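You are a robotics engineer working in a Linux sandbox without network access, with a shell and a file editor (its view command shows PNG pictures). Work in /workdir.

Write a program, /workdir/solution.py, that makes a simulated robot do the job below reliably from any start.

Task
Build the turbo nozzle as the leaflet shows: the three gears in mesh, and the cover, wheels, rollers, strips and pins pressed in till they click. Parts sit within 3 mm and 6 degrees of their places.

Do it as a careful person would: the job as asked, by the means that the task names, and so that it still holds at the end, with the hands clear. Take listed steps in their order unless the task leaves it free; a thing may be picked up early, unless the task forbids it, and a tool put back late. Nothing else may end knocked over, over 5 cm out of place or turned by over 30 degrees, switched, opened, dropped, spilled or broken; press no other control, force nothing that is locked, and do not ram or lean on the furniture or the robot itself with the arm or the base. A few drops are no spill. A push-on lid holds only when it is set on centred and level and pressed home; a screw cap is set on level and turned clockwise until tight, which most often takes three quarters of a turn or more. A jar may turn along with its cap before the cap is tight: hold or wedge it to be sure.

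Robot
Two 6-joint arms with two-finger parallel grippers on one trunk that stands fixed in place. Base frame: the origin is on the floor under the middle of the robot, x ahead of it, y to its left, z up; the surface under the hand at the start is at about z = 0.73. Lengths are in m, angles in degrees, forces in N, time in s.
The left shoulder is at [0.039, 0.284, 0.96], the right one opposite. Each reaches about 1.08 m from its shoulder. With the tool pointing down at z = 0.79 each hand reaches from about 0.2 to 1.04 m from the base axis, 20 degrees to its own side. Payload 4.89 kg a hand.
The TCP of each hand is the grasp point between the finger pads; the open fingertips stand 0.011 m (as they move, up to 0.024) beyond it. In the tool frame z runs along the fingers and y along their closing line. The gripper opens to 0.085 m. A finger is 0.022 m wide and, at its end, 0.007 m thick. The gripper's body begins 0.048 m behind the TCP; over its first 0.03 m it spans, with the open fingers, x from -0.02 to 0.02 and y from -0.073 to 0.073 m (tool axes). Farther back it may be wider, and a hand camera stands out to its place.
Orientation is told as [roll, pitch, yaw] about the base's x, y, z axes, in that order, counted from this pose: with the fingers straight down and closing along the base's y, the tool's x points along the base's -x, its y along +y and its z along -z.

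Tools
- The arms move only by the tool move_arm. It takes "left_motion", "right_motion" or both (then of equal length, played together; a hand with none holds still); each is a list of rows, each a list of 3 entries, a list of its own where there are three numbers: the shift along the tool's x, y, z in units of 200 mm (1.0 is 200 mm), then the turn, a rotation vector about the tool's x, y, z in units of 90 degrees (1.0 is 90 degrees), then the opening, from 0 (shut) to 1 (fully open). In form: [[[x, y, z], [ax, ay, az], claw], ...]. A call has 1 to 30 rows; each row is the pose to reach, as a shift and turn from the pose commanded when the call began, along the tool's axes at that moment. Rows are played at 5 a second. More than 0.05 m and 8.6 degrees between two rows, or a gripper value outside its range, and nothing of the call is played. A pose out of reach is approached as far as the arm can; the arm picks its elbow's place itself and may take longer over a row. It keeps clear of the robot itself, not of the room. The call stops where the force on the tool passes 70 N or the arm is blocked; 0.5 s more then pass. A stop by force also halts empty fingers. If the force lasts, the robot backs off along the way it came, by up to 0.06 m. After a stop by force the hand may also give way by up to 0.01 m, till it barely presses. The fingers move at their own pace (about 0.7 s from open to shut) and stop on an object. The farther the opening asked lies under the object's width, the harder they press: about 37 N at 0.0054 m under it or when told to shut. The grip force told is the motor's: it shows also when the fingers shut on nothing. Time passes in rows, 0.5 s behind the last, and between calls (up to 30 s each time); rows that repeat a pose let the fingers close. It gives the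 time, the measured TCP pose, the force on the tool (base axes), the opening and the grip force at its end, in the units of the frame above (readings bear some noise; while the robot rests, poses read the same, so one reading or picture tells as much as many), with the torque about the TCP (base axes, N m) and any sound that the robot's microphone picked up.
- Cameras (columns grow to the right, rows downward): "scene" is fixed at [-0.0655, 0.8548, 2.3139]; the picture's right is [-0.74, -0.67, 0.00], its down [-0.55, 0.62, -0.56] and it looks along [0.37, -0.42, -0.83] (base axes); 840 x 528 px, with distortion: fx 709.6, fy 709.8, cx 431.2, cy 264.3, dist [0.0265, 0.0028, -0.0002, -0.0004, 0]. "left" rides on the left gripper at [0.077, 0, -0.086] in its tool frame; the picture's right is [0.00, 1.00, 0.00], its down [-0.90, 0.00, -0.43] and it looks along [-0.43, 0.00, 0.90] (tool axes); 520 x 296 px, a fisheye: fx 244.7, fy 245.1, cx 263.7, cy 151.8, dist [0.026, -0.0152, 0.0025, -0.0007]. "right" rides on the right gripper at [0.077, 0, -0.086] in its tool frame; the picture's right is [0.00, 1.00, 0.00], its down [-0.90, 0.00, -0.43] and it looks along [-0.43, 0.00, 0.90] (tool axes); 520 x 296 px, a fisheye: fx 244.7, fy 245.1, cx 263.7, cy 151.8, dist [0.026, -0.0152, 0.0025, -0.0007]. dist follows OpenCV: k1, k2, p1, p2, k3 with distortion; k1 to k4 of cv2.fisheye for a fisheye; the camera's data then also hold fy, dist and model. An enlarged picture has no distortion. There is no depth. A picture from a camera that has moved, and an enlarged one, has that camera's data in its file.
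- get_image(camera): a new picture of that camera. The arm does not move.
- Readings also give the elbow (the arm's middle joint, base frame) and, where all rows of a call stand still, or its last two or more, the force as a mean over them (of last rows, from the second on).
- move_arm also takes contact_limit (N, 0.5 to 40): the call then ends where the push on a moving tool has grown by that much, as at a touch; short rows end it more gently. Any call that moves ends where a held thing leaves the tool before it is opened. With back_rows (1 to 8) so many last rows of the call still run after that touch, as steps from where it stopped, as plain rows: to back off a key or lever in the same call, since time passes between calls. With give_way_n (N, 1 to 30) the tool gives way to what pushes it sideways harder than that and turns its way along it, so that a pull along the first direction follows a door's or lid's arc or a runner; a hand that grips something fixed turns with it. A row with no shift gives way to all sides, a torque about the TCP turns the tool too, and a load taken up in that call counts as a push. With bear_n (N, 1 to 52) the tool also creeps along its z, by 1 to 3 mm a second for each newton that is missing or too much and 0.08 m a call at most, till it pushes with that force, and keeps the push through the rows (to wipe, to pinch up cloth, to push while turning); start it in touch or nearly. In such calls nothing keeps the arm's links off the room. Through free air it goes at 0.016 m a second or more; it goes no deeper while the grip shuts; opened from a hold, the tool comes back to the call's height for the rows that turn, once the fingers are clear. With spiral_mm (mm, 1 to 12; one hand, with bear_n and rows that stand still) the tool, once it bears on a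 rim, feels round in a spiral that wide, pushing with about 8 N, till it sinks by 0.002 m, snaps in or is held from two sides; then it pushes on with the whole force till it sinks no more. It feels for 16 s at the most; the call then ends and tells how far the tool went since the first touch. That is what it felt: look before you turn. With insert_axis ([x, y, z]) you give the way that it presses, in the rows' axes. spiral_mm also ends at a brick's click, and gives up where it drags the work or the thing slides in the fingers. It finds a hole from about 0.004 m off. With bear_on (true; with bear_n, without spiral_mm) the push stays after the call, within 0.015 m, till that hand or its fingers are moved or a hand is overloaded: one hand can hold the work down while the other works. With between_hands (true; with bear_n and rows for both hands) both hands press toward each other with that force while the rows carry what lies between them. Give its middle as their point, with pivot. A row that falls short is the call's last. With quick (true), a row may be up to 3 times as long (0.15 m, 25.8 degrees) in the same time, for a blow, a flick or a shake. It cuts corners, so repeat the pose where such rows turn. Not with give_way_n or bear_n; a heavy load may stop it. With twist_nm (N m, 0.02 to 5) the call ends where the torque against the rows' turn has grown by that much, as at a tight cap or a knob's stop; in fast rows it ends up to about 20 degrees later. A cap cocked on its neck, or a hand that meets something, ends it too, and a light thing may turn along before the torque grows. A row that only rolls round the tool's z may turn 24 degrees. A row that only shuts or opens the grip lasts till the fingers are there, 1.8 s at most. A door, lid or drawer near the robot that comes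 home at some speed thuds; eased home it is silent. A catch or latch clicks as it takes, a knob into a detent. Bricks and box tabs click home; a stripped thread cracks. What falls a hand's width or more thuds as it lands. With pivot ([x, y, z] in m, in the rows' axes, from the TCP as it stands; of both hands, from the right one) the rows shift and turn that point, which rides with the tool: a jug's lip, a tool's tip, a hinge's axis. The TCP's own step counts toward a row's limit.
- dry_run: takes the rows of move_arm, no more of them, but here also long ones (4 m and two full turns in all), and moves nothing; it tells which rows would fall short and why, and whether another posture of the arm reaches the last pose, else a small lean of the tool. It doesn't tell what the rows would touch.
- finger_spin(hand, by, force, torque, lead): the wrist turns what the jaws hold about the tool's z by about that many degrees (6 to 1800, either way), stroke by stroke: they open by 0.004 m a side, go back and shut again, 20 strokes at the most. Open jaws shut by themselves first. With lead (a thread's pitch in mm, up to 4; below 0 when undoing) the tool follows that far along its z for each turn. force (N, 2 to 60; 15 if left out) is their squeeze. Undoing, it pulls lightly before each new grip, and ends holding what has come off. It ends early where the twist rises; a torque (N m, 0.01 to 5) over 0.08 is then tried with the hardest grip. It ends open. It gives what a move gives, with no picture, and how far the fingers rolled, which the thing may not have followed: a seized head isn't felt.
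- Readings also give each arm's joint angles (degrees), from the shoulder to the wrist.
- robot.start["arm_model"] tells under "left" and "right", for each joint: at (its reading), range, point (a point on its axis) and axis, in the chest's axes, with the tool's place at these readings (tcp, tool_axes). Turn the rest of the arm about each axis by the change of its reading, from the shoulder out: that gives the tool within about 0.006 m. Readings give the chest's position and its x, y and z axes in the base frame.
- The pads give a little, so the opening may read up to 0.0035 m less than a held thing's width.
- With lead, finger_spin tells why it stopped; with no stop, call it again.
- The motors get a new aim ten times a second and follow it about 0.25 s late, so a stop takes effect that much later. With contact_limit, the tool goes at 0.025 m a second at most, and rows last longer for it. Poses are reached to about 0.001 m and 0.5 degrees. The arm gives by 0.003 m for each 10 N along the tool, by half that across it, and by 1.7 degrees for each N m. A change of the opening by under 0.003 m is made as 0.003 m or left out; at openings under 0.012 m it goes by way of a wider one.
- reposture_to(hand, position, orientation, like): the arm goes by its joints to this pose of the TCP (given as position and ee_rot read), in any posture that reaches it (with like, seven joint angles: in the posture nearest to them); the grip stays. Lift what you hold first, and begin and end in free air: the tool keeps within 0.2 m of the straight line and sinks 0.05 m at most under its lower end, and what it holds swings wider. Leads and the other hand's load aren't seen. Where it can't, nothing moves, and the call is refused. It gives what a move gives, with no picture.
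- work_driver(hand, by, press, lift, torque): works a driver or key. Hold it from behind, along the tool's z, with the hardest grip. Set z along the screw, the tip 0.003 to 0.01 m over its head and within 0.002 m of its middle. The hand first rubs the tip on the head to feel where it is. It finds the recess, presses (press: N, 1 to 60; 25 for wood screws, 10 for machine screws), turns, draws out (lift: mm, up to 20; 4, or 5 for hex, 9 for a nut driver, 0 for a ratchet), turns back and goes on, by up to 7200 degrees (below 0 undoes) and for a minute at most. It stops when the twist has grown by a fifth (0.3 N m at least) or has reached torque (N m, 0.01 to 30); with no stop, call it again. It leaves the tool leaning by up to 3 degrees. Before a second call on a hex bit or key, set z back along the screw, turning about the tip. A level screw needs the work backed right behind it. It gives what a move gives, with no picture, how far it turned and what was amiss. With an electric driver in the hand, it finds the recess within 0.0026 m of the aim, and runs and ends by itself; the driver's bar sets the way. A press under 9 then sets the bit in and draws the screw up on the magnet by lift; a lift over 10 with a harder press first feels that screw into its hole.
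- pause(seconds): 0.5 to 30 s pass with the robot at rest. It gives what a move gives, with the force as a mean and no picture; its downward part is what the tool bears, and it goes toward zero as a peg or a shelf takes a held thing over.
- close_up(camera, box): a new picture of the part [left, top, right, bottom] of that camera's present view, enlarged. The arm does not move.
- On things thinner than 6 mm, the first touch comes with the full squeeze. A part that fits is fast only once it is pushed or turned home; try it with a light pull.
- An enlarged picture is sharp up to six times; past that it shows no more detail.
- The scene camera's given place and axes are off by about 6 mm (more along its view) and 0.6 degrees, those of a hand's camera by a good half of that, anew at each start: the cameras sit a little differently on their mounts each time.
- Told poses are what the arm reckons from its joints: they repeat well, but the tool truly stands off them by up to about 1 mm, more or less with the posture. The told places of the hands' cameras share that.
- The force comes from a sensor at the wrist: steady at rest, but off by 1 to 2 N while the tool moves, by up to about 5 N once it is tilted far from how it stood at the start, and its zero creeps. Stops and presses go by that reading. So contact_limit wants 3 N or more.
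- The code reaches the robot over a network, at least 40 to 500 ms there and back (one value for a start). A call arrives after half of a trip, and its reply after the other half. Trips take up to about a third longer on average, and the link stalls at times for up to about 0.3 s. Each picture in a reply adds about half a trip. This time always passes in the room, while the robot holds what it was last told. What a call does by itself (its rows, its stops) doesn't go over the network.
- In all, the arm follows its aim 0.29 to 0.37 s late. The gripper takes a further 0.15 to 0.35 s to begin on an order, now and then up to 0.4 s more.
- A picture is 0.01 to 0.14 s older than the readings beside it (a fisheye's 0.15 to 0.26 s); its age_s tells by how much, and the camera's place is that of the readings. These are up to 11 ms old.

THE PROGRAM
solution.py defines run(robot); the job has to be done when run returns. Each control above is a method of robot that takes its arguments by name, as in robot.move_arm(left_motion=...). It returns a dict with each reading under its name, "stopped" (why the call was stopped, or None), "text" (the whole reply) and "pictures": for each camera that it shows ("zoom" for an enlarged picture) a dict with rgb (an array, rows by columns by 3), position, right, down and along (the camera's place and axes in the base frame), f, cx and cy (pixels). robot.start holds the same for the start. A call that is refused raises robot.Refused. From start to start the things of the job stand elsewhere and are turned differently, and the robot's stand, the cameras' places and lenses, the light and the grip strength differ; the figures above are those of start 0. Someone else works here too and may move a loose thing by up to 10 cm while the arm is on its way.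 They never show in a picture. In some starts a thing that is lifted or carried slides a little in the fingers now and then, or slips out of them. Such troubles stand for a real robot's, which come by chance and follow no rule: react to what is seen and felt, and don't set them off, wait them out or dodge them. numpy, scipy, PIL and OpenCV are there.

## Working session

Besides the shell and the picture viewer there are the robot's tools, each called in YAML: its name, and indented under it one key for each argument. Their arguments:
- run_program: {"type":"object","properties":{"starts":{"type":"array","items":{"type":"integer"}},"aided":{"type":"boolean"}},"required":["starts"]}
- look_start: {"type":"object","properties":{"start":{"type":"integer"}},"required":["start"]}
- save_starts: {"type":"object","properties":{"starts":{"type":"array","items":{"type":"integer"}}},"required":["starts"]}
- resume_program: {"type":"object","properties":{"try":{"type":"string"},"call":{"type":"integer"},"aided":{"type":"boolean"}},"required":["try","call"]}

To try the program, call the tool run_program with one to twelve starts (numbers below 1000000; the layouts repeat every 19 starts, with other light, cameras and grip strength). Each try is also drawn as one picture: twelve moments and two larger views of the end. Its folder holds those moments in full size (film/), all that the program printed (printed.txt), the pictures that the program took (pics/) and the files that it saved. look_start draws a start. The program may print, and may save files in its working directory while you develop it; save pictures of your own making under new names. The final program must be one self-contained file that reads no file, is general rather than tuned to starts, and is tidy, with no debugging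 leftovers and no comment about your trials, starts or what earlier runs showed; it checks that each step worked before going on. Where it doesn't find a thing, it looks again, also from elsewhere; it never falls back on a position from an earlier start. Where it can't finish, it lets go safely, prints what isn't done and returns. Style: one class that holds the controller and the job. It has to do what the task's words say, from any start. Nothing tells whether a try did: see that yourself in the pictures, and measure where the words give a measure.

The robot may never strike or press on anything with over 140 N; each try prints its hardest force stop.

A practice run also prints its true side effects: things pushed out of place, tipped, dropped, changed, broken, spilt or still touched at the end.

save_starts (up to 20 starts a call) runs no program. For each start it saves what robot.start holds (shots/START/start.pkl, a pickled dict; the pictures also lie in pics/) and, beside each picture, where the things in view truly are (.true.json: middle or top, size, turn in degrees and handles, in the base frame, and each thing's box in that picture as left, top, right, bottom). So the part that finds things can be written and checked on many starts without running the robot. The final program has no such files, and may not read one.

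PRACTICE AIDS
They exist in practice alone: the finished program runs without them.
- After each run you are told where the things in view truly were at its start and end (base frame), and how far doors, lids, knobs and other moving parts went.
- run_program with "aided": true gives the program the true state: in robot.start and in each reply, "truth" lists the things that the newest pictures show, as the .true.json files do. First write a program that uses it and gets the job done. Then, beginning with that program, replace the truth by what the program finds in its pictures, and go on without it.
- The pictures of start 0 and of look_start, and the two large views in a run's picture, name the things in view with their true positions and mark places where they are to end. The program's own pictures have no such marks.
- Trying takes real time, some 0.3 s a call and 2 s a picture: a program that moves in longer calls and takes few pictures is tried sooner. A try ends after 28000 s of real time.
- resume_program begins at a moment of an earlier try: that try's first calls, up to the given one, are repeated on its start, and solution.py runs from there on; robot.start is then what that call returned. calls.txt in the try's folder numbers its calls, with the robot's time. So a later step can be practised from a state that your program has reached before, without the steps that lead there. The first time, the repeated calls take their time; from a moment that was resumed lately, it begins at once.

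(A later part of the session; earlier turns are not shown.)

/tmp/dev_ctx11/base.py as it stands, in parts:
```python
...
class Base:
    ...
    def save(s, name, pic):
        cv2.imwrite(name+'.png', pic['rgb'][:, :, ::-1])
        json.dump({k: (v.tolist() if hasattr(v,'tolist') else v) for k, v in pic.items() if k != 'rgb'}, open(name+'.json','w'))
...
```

View /workdir/runs/037_start3021/film.png

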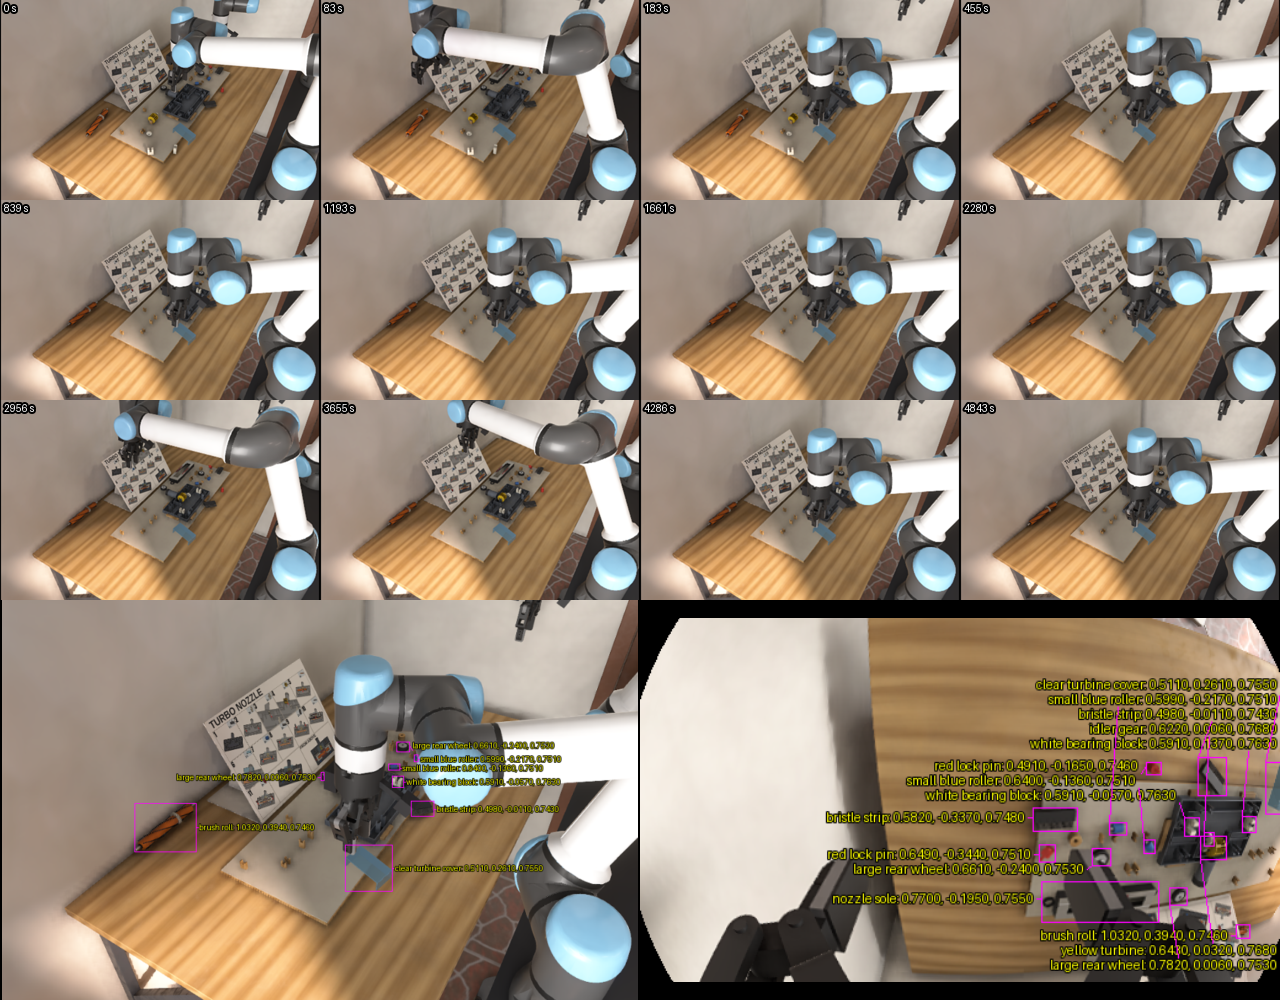

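View /workdir/runs/037_start3019/film.png

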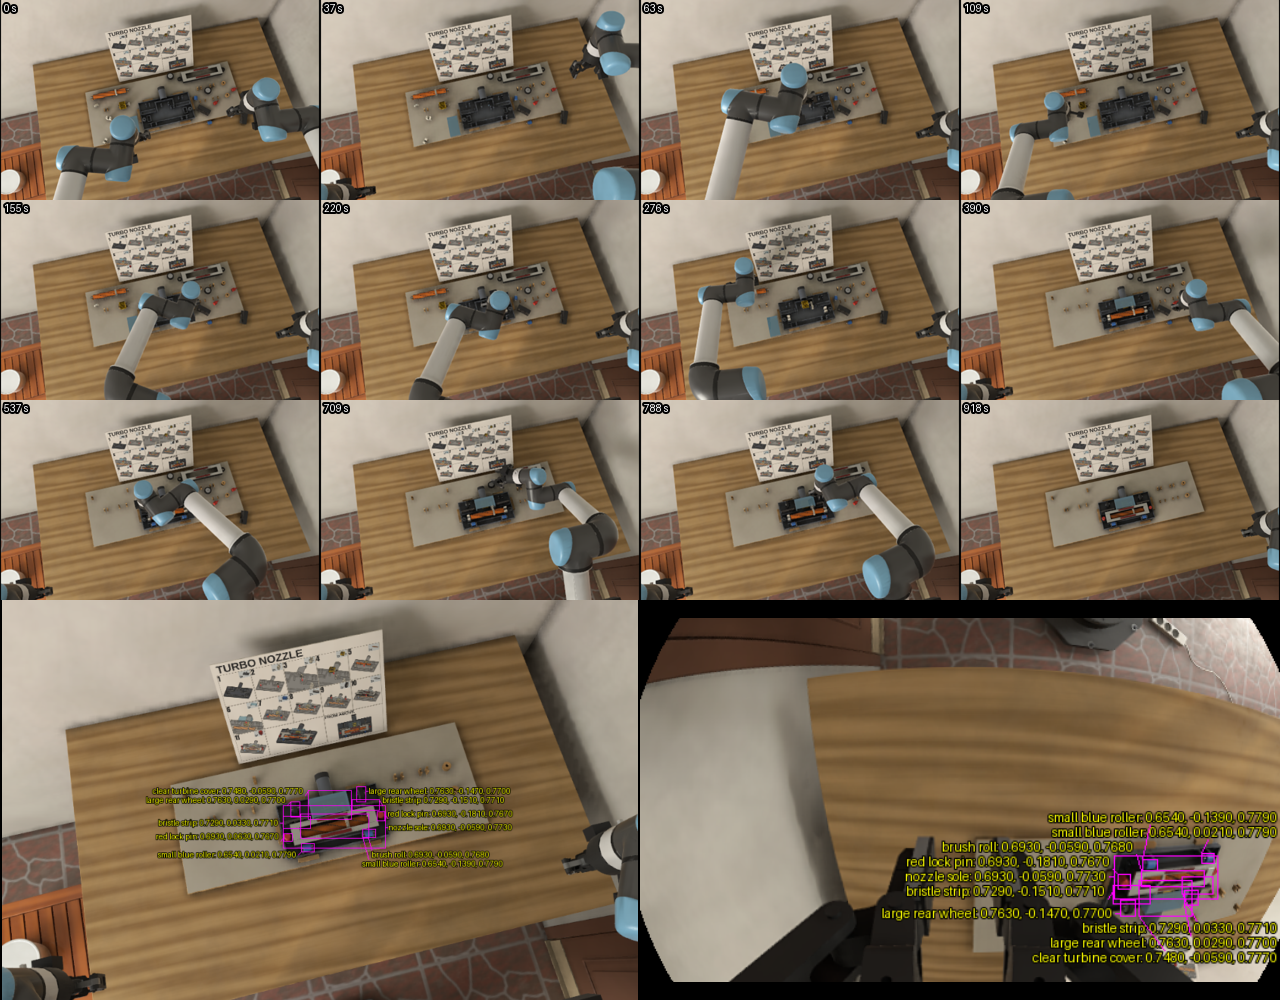

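```bash
cd /workdir; python3 - <<'E'
from PIL import Image
import glob
fs=sorted(glob.glob('runs/037_start3021/film/*.png'))[:4]
ims=[Image.open(f).convert('RGB') for f in fs]
print([i.size for i in ims])
w,h=ims[0].size
o=Image.new('RGB',(1280,800))
for k,i in enumerate(ims):
    c=i.crop((int(w*0.15),int(h*0.35),int(w*0.65),int(h*0.85))).resize((640,400),Image.LANCZOS)
    o.paste(c,((k%2)*640,(k//2)*400))
o.save('/tmp/v3021.png')
E
head -60 runs/037_start3021/calls.txt | cut -c1-150; ls runs/037_start3021/pics | grep scene | grep png | head -20; echo; grep -n "" runs/037_start3019/calls.txt | awk 'NR>60 && NR<135' | cut -c1-110; ls runs/037_start3019/pics | grep png | head -90 | tr '\n' ' '
```

```text
[(640, 400), (640, 400), (640, 400), (640, 400)]
1 2.6 s move_arm
2 5.7 s move_arm
3 7.8 s move_arm
4 8.0 s close_up
5 9.9 s move_arm
6 10.1 s close_up
7 12.3 s move_arm
8 12.5 s close_up
9 16.3 s move_arm
10 16.5 s close_up
11 19.9 s move_arm
12 20.1 s close_up
13 22.3 s move_arm
14 22.5 s close_up
15 25.9 s move_arm
16 26.2 s close_up
17 33.5 s move_arm
18 33.7 s close_up
19 40.0 s move_arm
20 40.2 s close_up
21 45.8 s move_arm
22 46.0 s close_up
23 52.5 s move_arm
24 55.1 s move_arm
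25 57.5 s move_arm
26 57.7 s close_up
27 59.4 s move_arm
28 59.6 s close_up
29 61.6 s move_arm
30 61.8 s close_up
31 65.6 s move_arm
32 65.8 s close_up
33 69.5 s move_arm
34 69.7 s close_up
35 71.9 s move_arm
36 72.1 s close_up
37 75.5 s move_arm
38 75.7 s close_up
39 82.9 s move_arm
40 83.1 s close_up
41 88.8 s move_arm
42 89.0 s close_up
43 96.5 s move_arm
44 96.7 s close_up
45 103.8 s move_arm
46 104.0 s close_up
47 106.2 s move_arm
48 106.4 s close_up
49 111.9 s move_arm
50 113.6 s move_arm
51 113.8 s close_up
52 116.9 s move_arm
53 118.5 s move_arm
54 120.2 s move_arm
55 120.5 s close_up
56 125.2 s move_arm
57 127.5 s move_arm
58 127.7 s close_up
59 131.8 s move_arm
60 134.7 s move_arm
000_scene.png

61:61 125.7 s move_arm
62:62 125.8 s close_up
63:63 129.4 s move_arm
64:64 129.4 s close_up
65:65 131.4 s move_arm
66:66 131.5 s close_up
67:67 134.8 s move_arm
68:68 136.1 s move_arm
69:69 136.2 s close_up
70:70 139.2 s move_arm
71:71 140.7 s move_arm
72:72 142.2 s move_arm
73:73 142.3 s close_up
74:74 146.8 s move_arm
75:75 148.9 s move_arm
76:76 148.9 s close_up
77:77 152.6 s move_arm
78:78 154.9 s move_arm
79:79 157.4 s move_arm
80:80 157.4 s close_up
81:81 162.3 s move_arm
82:82 162.3 s close_up
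83:83 164.3 s move_arm
84:84 164.3 s close_up
85:85 169.4 s move_arm
86:86 170.9 s move_arm
87:87 171.0 s close_up
88:88 173.9 s move_arm
89:89 175.4 s move_arm
90:90 176.9 s move_arm
91:91 177.0 s close_up
92:92 181.4 s move_arm
93:93 183.1 s move_arm
94:94 183.2 s close_up
95:95 185.0 s move_arm
96:96 189.1 s move_arm
97:97 192.0 s move_arm
98:98 192.1 s close_up
99:99 194.8 s move_arm
100:100 197.3 s move_arm
101:101 201.4 s move_arm
102:102 201.5 s close_up
103:103 203.5 s move_arm
104:104 203.5 s close_up
105:105 208.4 s move_arm
106:106 209.7 s move_arm
107:107 209.7 s close_up
108:108 212.7 s move_arm
109:109 214.2 s move_arm
110:110 215.7 s move_arm
111:111 215.8 s close_up
112:112 220.2 s move_arm
113:113 221.9 s move_arm
114:114 222.0 s close_up
115:115 225.8 s move_arm
116:116 228.1 s move_arm
117:117 230.6 s move_arm
118:118 230.6 s close_up
119:119 234.4 s move_arm
120:120 234.5 s close_up
121:121 236.4 s move_arm
122:122 236.5 s close_up
123:123 240.2 s move_arm
124:124 241.0 s move_arm
125:125 241.1 s close_up
126:126 244.2 s move_arm
127:127 246.3 s move_arm
128:128 247.8 s move_arm
129:129 247.8 s close_up
130:130 251.4 s move_arm
131:131 253.3 s move_arm
132:132 253.4 s close_up
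133:133 257.5 s move_arm
134:134 259.8 s move_arm
000_left.png 000_right.png 000_scene.png 005_zoom.png 007_zoom.png 010_zoom.png 012_zoom.png 015_zoom.png 017_zoom.png 020_zoom.png 023_zoom.png 026_zoom.png 029_zoom.png 034_zoom.png 037_zoom.png 039_zoom.png 042_zoom.png 044_zoom.png 047_zoom.png 049_zoom.png 052_zoom.png 054_zoom.png 057_zoom.png 060_zoom.png 062_zoom.png 066_zoom.png 071_zoom.png 075_zoom.png 080_zoom.png 082_zoom.png 085_zoom.png 088_zoom.png 093_zoom.png 097_zoom.png 102_zoom.png 104_zoom.png 107_zoom.png 110_zoom.png 115_zoom.png 119_zoom.png 123_zoom.png 128_zoom.png 130_zoom.png 134_zoom.png 138_zoom.png 142_zoom.png 146_zoom.png 149_zoom.png 151_zoom.png 154_zoom.png 159_zoom.png 162_zoom.png 167_zoom.png 169_zoom.png 171_zoom.png 175_zoom.png 179_zoom.png 182_zoom.png 187_zoom.png 189_zoom.png 191_zoom.png 194_zoom.png 196_zoom.png 199_zoom.png 203_zoom.png 207_zoom.png 216_zoom.png 218_zoom.png 221_zoom.png 226_zoom.png 229_zoom.png 237_zoom.png 239_zoom.png 242_zoom.png 247_zoom.png 250_zoom.png 254_zoom.png 256_zoom.png 260_zoom.png 264_zoom.png 267_zoom.png 275_zoom.png 277_zoom.png 280_zoom.png 285_zoom.png 288_zoom.png 292_zoom.png 294_zoom.png 298_zoom.png 302_zoom.png 
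```

View /tmp/v3021.png

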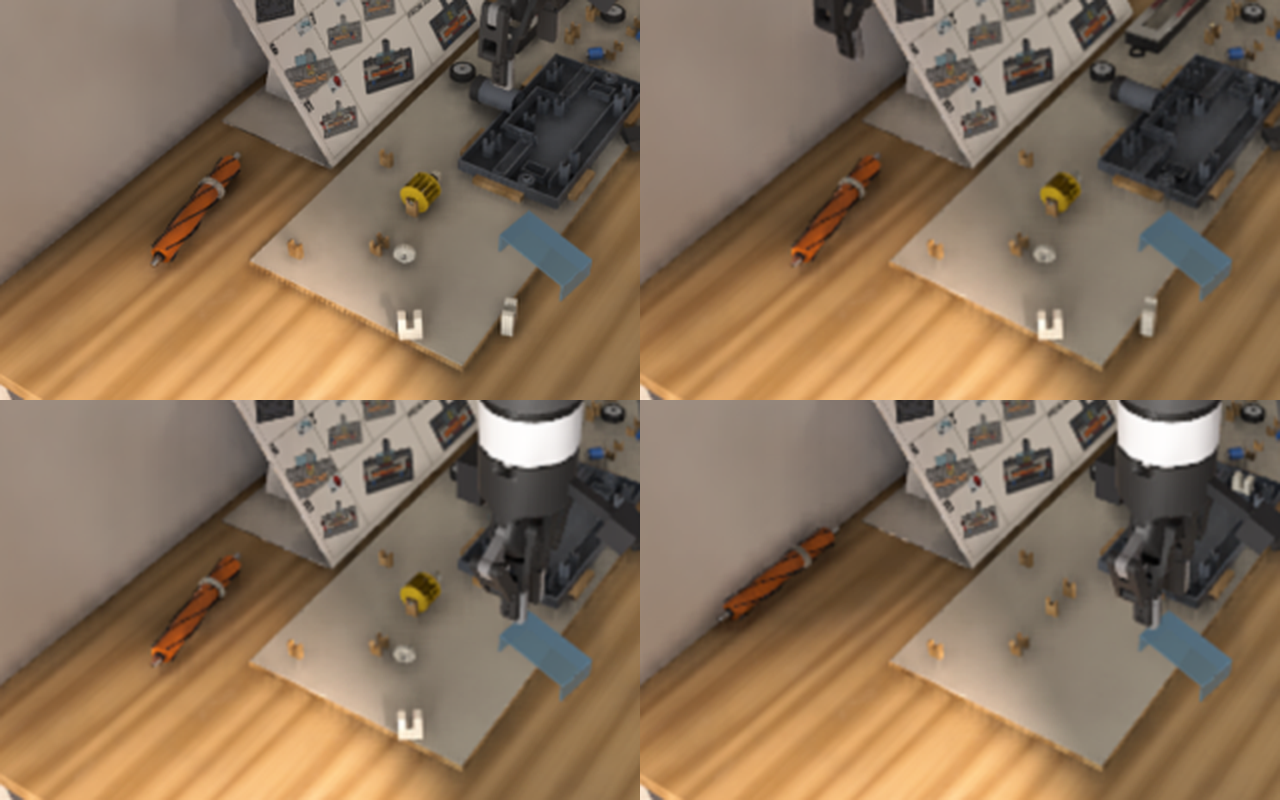

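```bash
cd /workdir; python3 - <<'E'
import json,glob,os
import numpy as np
from PIL import Image, ImageDraw
d='runs/037_start3021/pics'
js=sorted(glob.glob(d+'/*_zoom.json'),key=lambda f:int(os.path.basename(f).split('_')[0]))
j=json.load(open(js[0])); print(j.keys())
sel=[]
for f in js[:140]:
    j=json.load(open(f)); p=np.array(j['position'])
    if p[0]>0.78 and p[1]>0.25:
        sel.append(f); print(os.path.basename(f),np.round(p,3),j.get('time'))
sel=sel[-16:] if len(sel)<=16 else sel[:20]
o=Image.new('RGB',(1600,1150))
for k,f in enumerate(sel[:20]):
    i=Image.open(f.replace('.json','.png')).convert('RGB'); i.thumbnail((400,230))
    ImageDraw.Draw(i).text((3,3),os.path.basename(f),fill=(0,255,0))
    o.paste(i,((k%4)*400,(k//4)*230))
o.save('/tmp/w3021.png')
d='runs/037_start3019/pics'
ns=['115','119','123','128','130','134','138','142','146','149','151','154','159','162','167','169','171','175','179','182']
o=Image.new('RGB',(1600,1150))
for k,n in enumerate(ns):
    i=Image.open(f'{d}/{n}_zoom.png').convert('RGB'); i.thumbnail((400,230))
    ImageDraw.Draw(i).text((3,3),n,fill=(0,255,0))
    o.paste(i,((k%4)*400,(k//4)*230))
o.save('/tmp/w3019.png')
E
sed -n 150,215p runs/037_start3021/calls.txt | cut -c1-140
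```

```text
dict_keys(['position', 'right', 'down', 'along', 'f', 'cx', 'cy', 'age_s'])
169_zoom.json [0.866 0.329 1.028] None
171_zoom.json [0.866 0.486 1.028] None
175_zoom.json [0.912 0.467 0.891] None
179_zoom.json [0.912 0.471 0.877] None
237_zoom.json [0.881 0.317 0.991] None
239_zoom.json [0.881 0.474 0.991] None
242_zoom.json [0.881 0.318 0.992] None
244_zoom.json [0.881 0.475 0.991] None
357_zoom.json [0.864 0.318 0.98 ] None
359_zoom.json [0.865 0.474 0.98 ] None
150 342.0 s close_up
151 345.1 s move_arm
152 349.4 s move_arm
153 349.6 s close_up
154 360.4 s move_arm
155 364.1 s move_arm
156 364.3 s close_up
157 370.5 s move_arm
158 374.6 s move_arm
159 374.7 s close_up
160 383.1 s move_arm
161 386.1 s move_arm
162 386.4 s close_up
163 389.6 s move_arm
164 392.8 s move_arm
165 393.0 s close_up
166 400.1 s move_arm
167 402.3 s move_arm
168 402.6 s close_up
169 405.9 s move_arm
170 408.3 s move_arm
171 408.5 s close_up
172 414.0 s move_arm
173 417.3 s move_arm
174 417.6 s close_up
175 425.9 s move_arm
176 429.6 s move_arm
177 429.8 s close_up
178 437.7 s move_arm
179 437.9 s close_up
180 448.1 s move_arm
181 451.4 s move_arm
182 451.6 s close_up
183 455.0 s move_arm
184 458.6 s move_arm
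185 458.8 s close_up
186 467.1 s move_arm
187 470.2 s move_arm
188 470.4 s close_up
189 474.6 s move_arm
190 477.9 s move_arm
191 478.1 s close_up
192 488.7 s move_arm
193 492.4 s move_arm
194 492.7 s close_up
195 498.6 s move_arm
196 498.8 s close_up
197 501.3 s move_arm
198 501.5 s close_up
199 533.9 s move_arm
200 534.1 s close_up
201 536.7 s move_arm
202 536.9 s close_up
203 570.5 s move_arm
204 570.8 s close_up
205 577.1 s move_arm
206 581.2 s move_arm
207 581.4 s close_up
208 592.3 s move_arm
209 595.4 s move_arm
210 595.6 s close_up
211 598.9 s move_arm
212 602.2 s move_arm
213 602.4 s close_up
214 609.9 s move_arm
215 612.2 s move_arm
```

View /tmp/w3021.png

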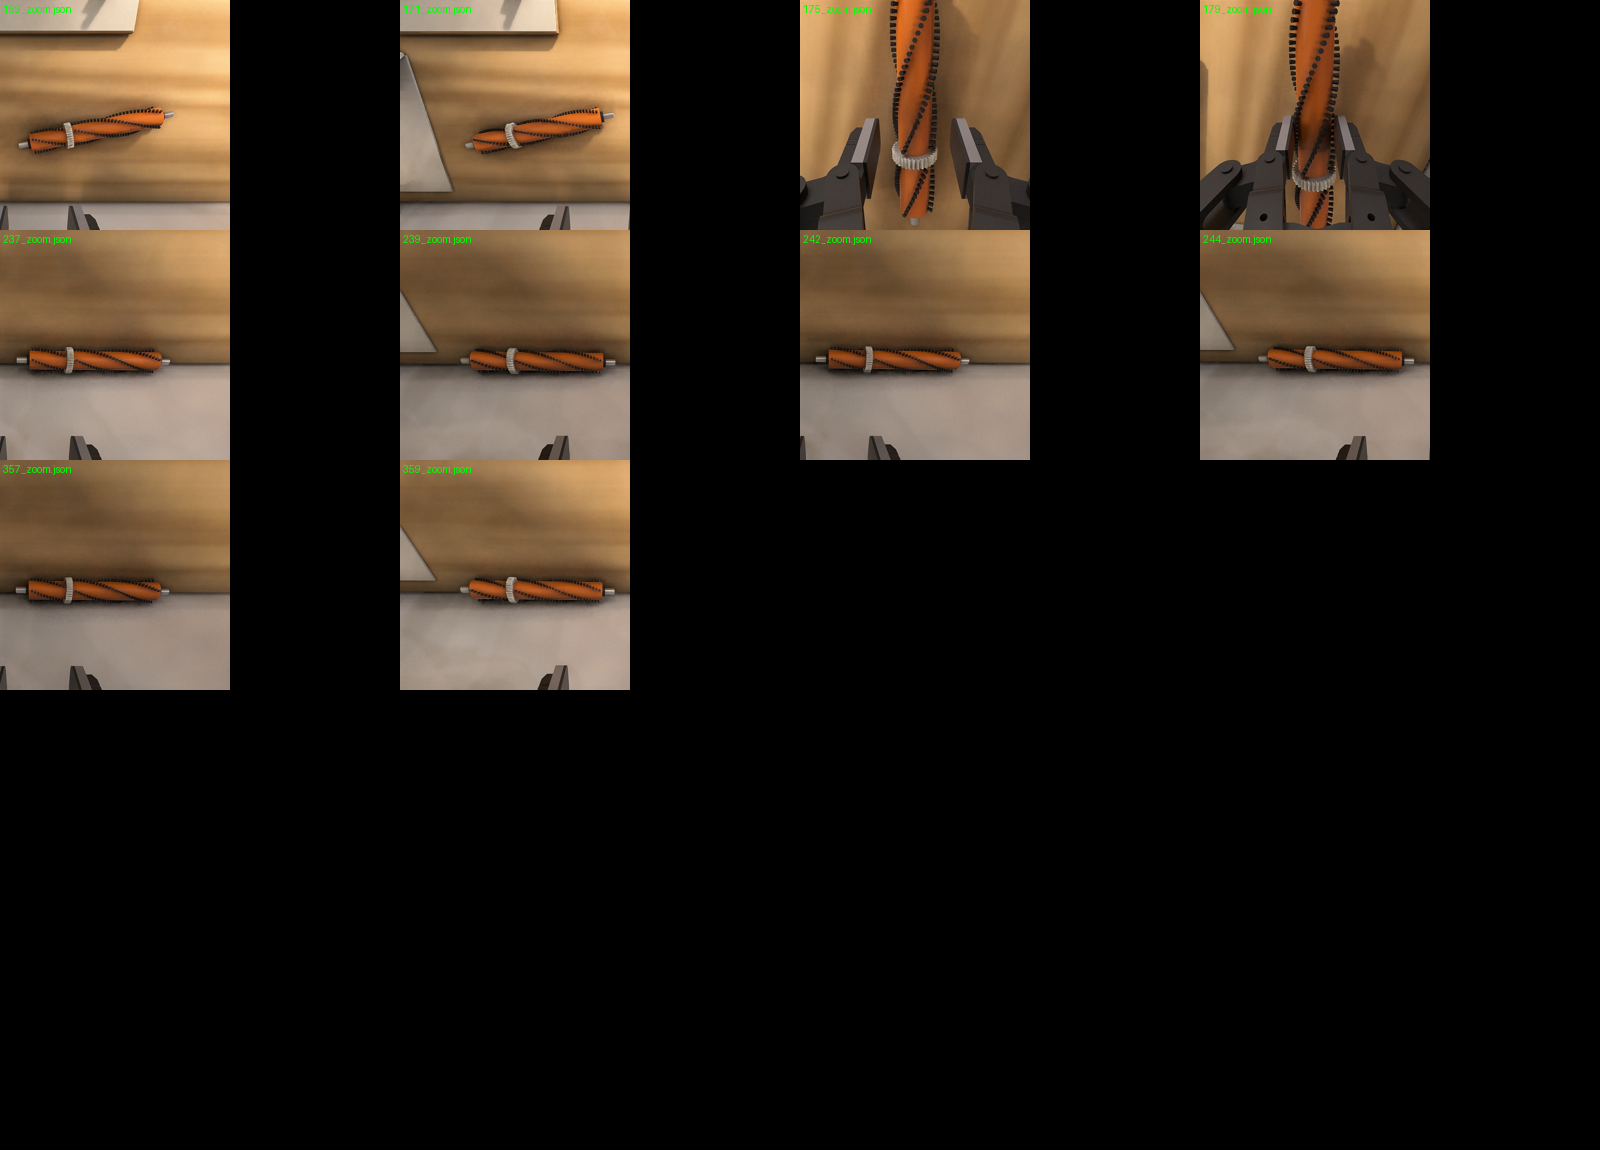

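View /tmp/w3019.png

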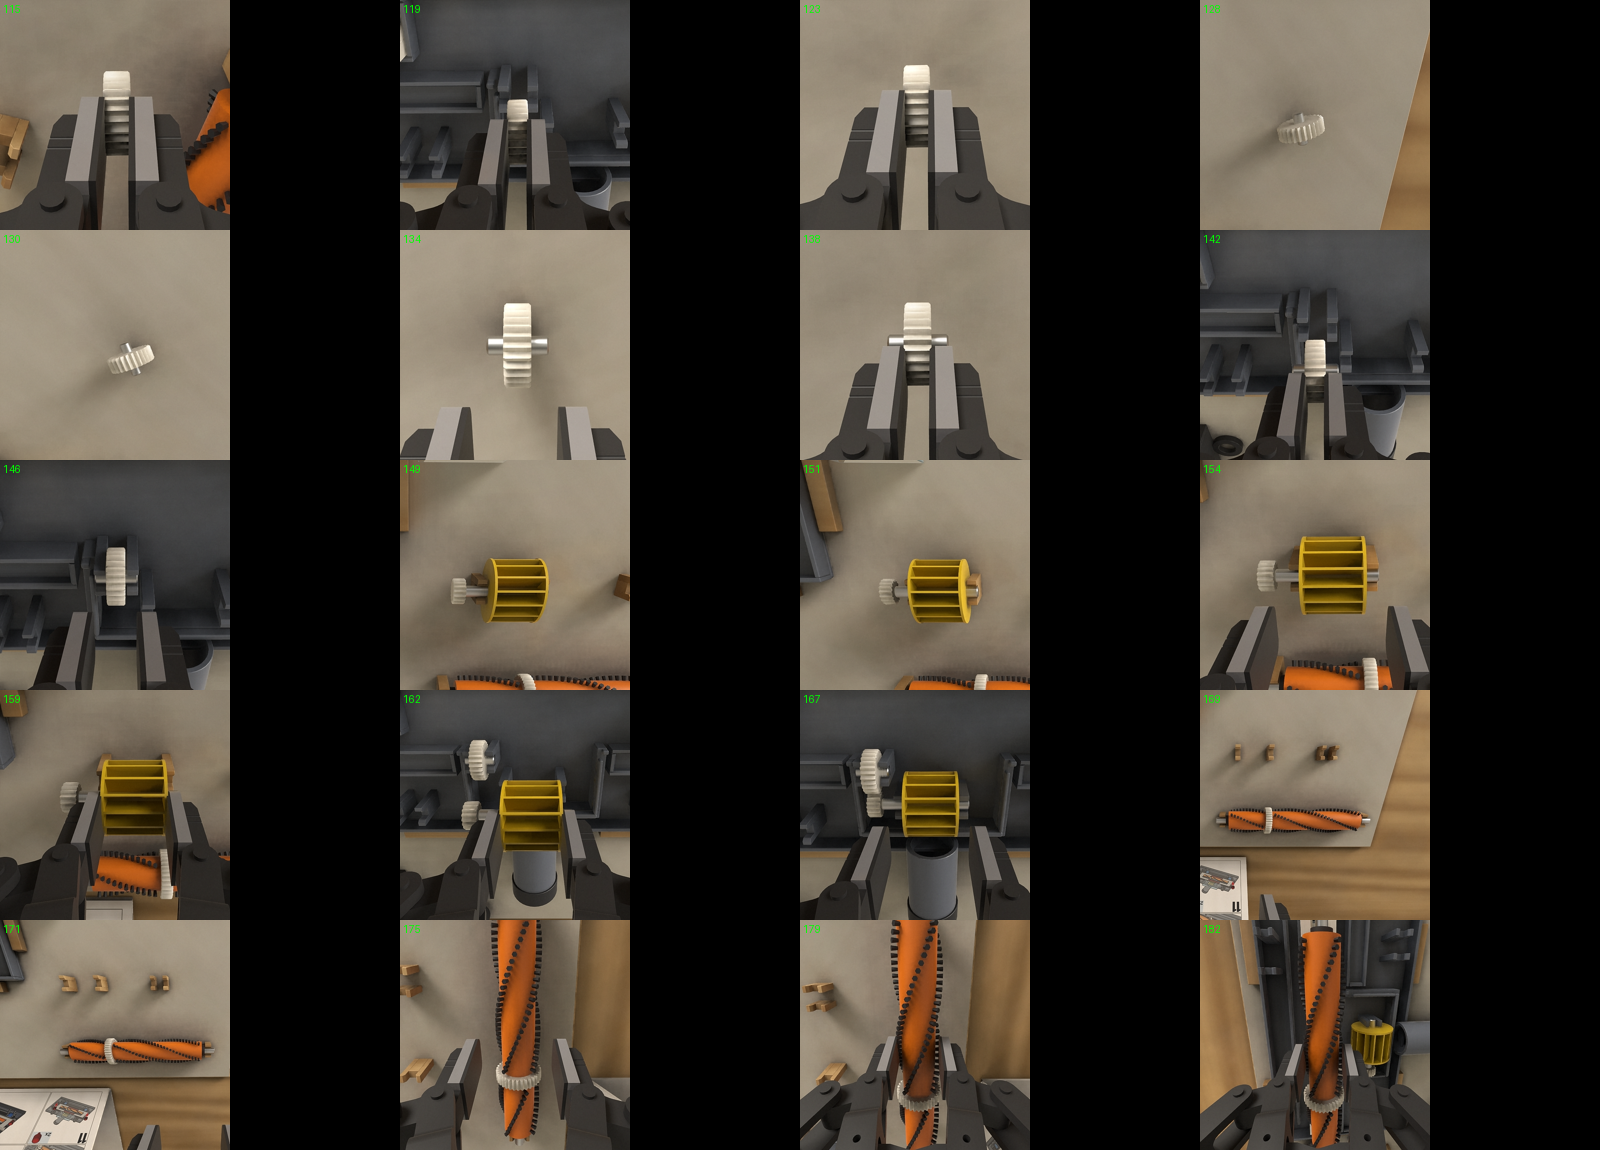

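```bash
cd /workdir; python3 - <<'E'
import json,glob,os
import numpy as np
from PIL import Image, ImageDraw
d='runs/037_start3021/pics'
js=sorted(glob.glob(d+'/*_zoom.json'),key=lambda f:int(os.path.basename(f).split('_')[0]))
sel=[f for f in js if 178<=int(os.path.basename(f).split('_')[0])<=200][:8]
o=Image.new('RGB',(1400,700))
for k,f in enumerate(sel):
    j=json.load(open(f)); print(os.path.basename(f),np.round(j['position'],3))
    i=Image.open(f.replace('.json','.png')).convert('RGB'); i.thumbnail((350,350))
    ImageDraw.Draw(i).text((3,3),os.path.basename(f),fill=(0,255,0))
    o.paste(i,((k%4)*350,(k//4)*350))
o.save('/tmp/x3021.png')
E
sed -n 125,150p runs/037_start3021/calls.txt; grep -v -E "s (move_arm|close_up)$" runs/037_start3021/calls.txt | head -20; python3 -m py_compile solution.py && echo compiles; grep -n -E "open\(|pickle|truth|imwrite|\.save\(" solution.py
```

```text
179_zoom.json [0.912 0.471 0.877]
185_zoom.json [0.623 0.393 1.187]
188_zoom.json [0.587 0.041 1.202]
192_zoom.json [0.674 0.172 1.186]
195_zoom.json [ 0.669 -0.088  1.187]
199_zoom.json [0.674 0.442 1.186]
125 289.2 s move_arm
126 290.9 s move_arm
127 291.1 s close_up
128 294.8 s move_arm
129 296.9 s move_arm
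130 297.1 s close_up
131 301.3 s move_arm
132 303.8 s move_arm
133 306.5 s move_arm
134 306.7 s close_up
135 311.7 s move_arm
136 311.9 s close_up
137 314.2 s move_arm
138 314.5 s close_up
139 321.1 s move_arm
140 323.4 s move_arm
141 323.7 s close_up
142 326.9 s move_arm
143 328.7 s move_arm
144 330.4 s move_arm
145 330.6 s close_up
146 334.0 s move_arm
147 335.3 s move_arm
148 338.0 s move_arm
149 341.9 s move_arm
150 342.0 s close_up
compiles
```

View /tmp/x3021.png

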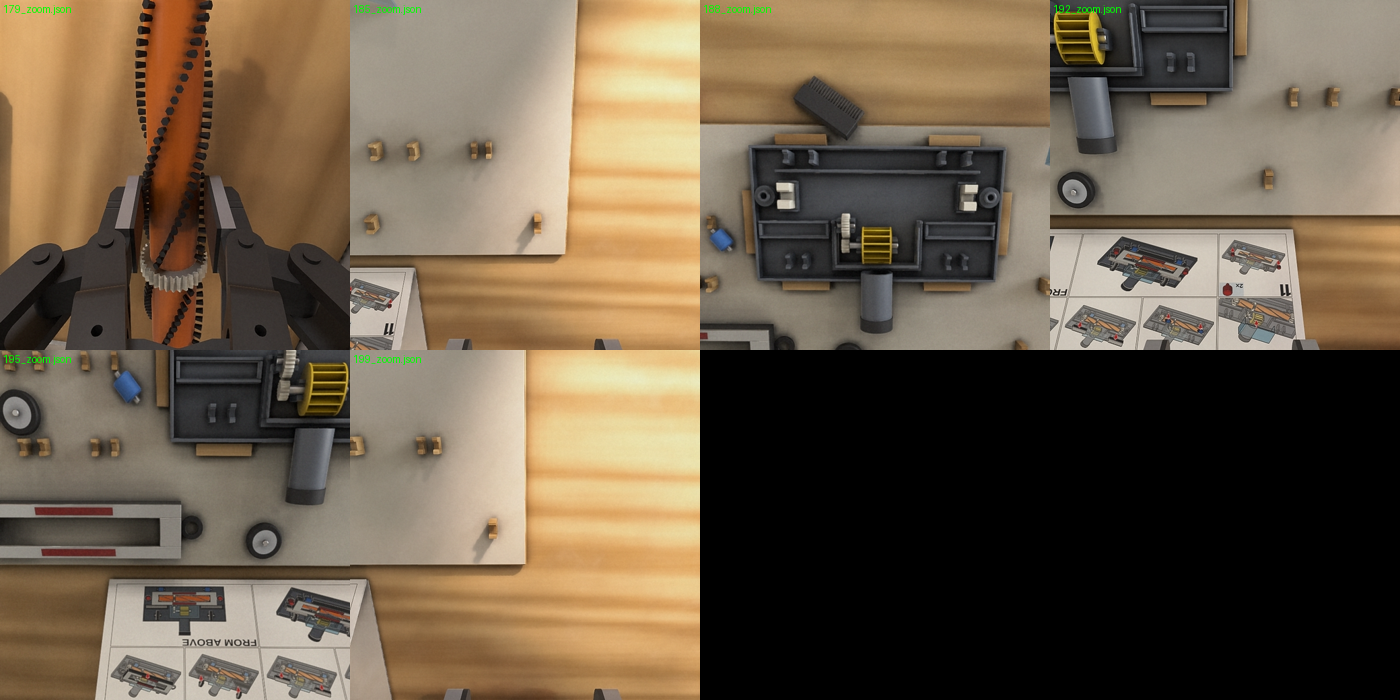

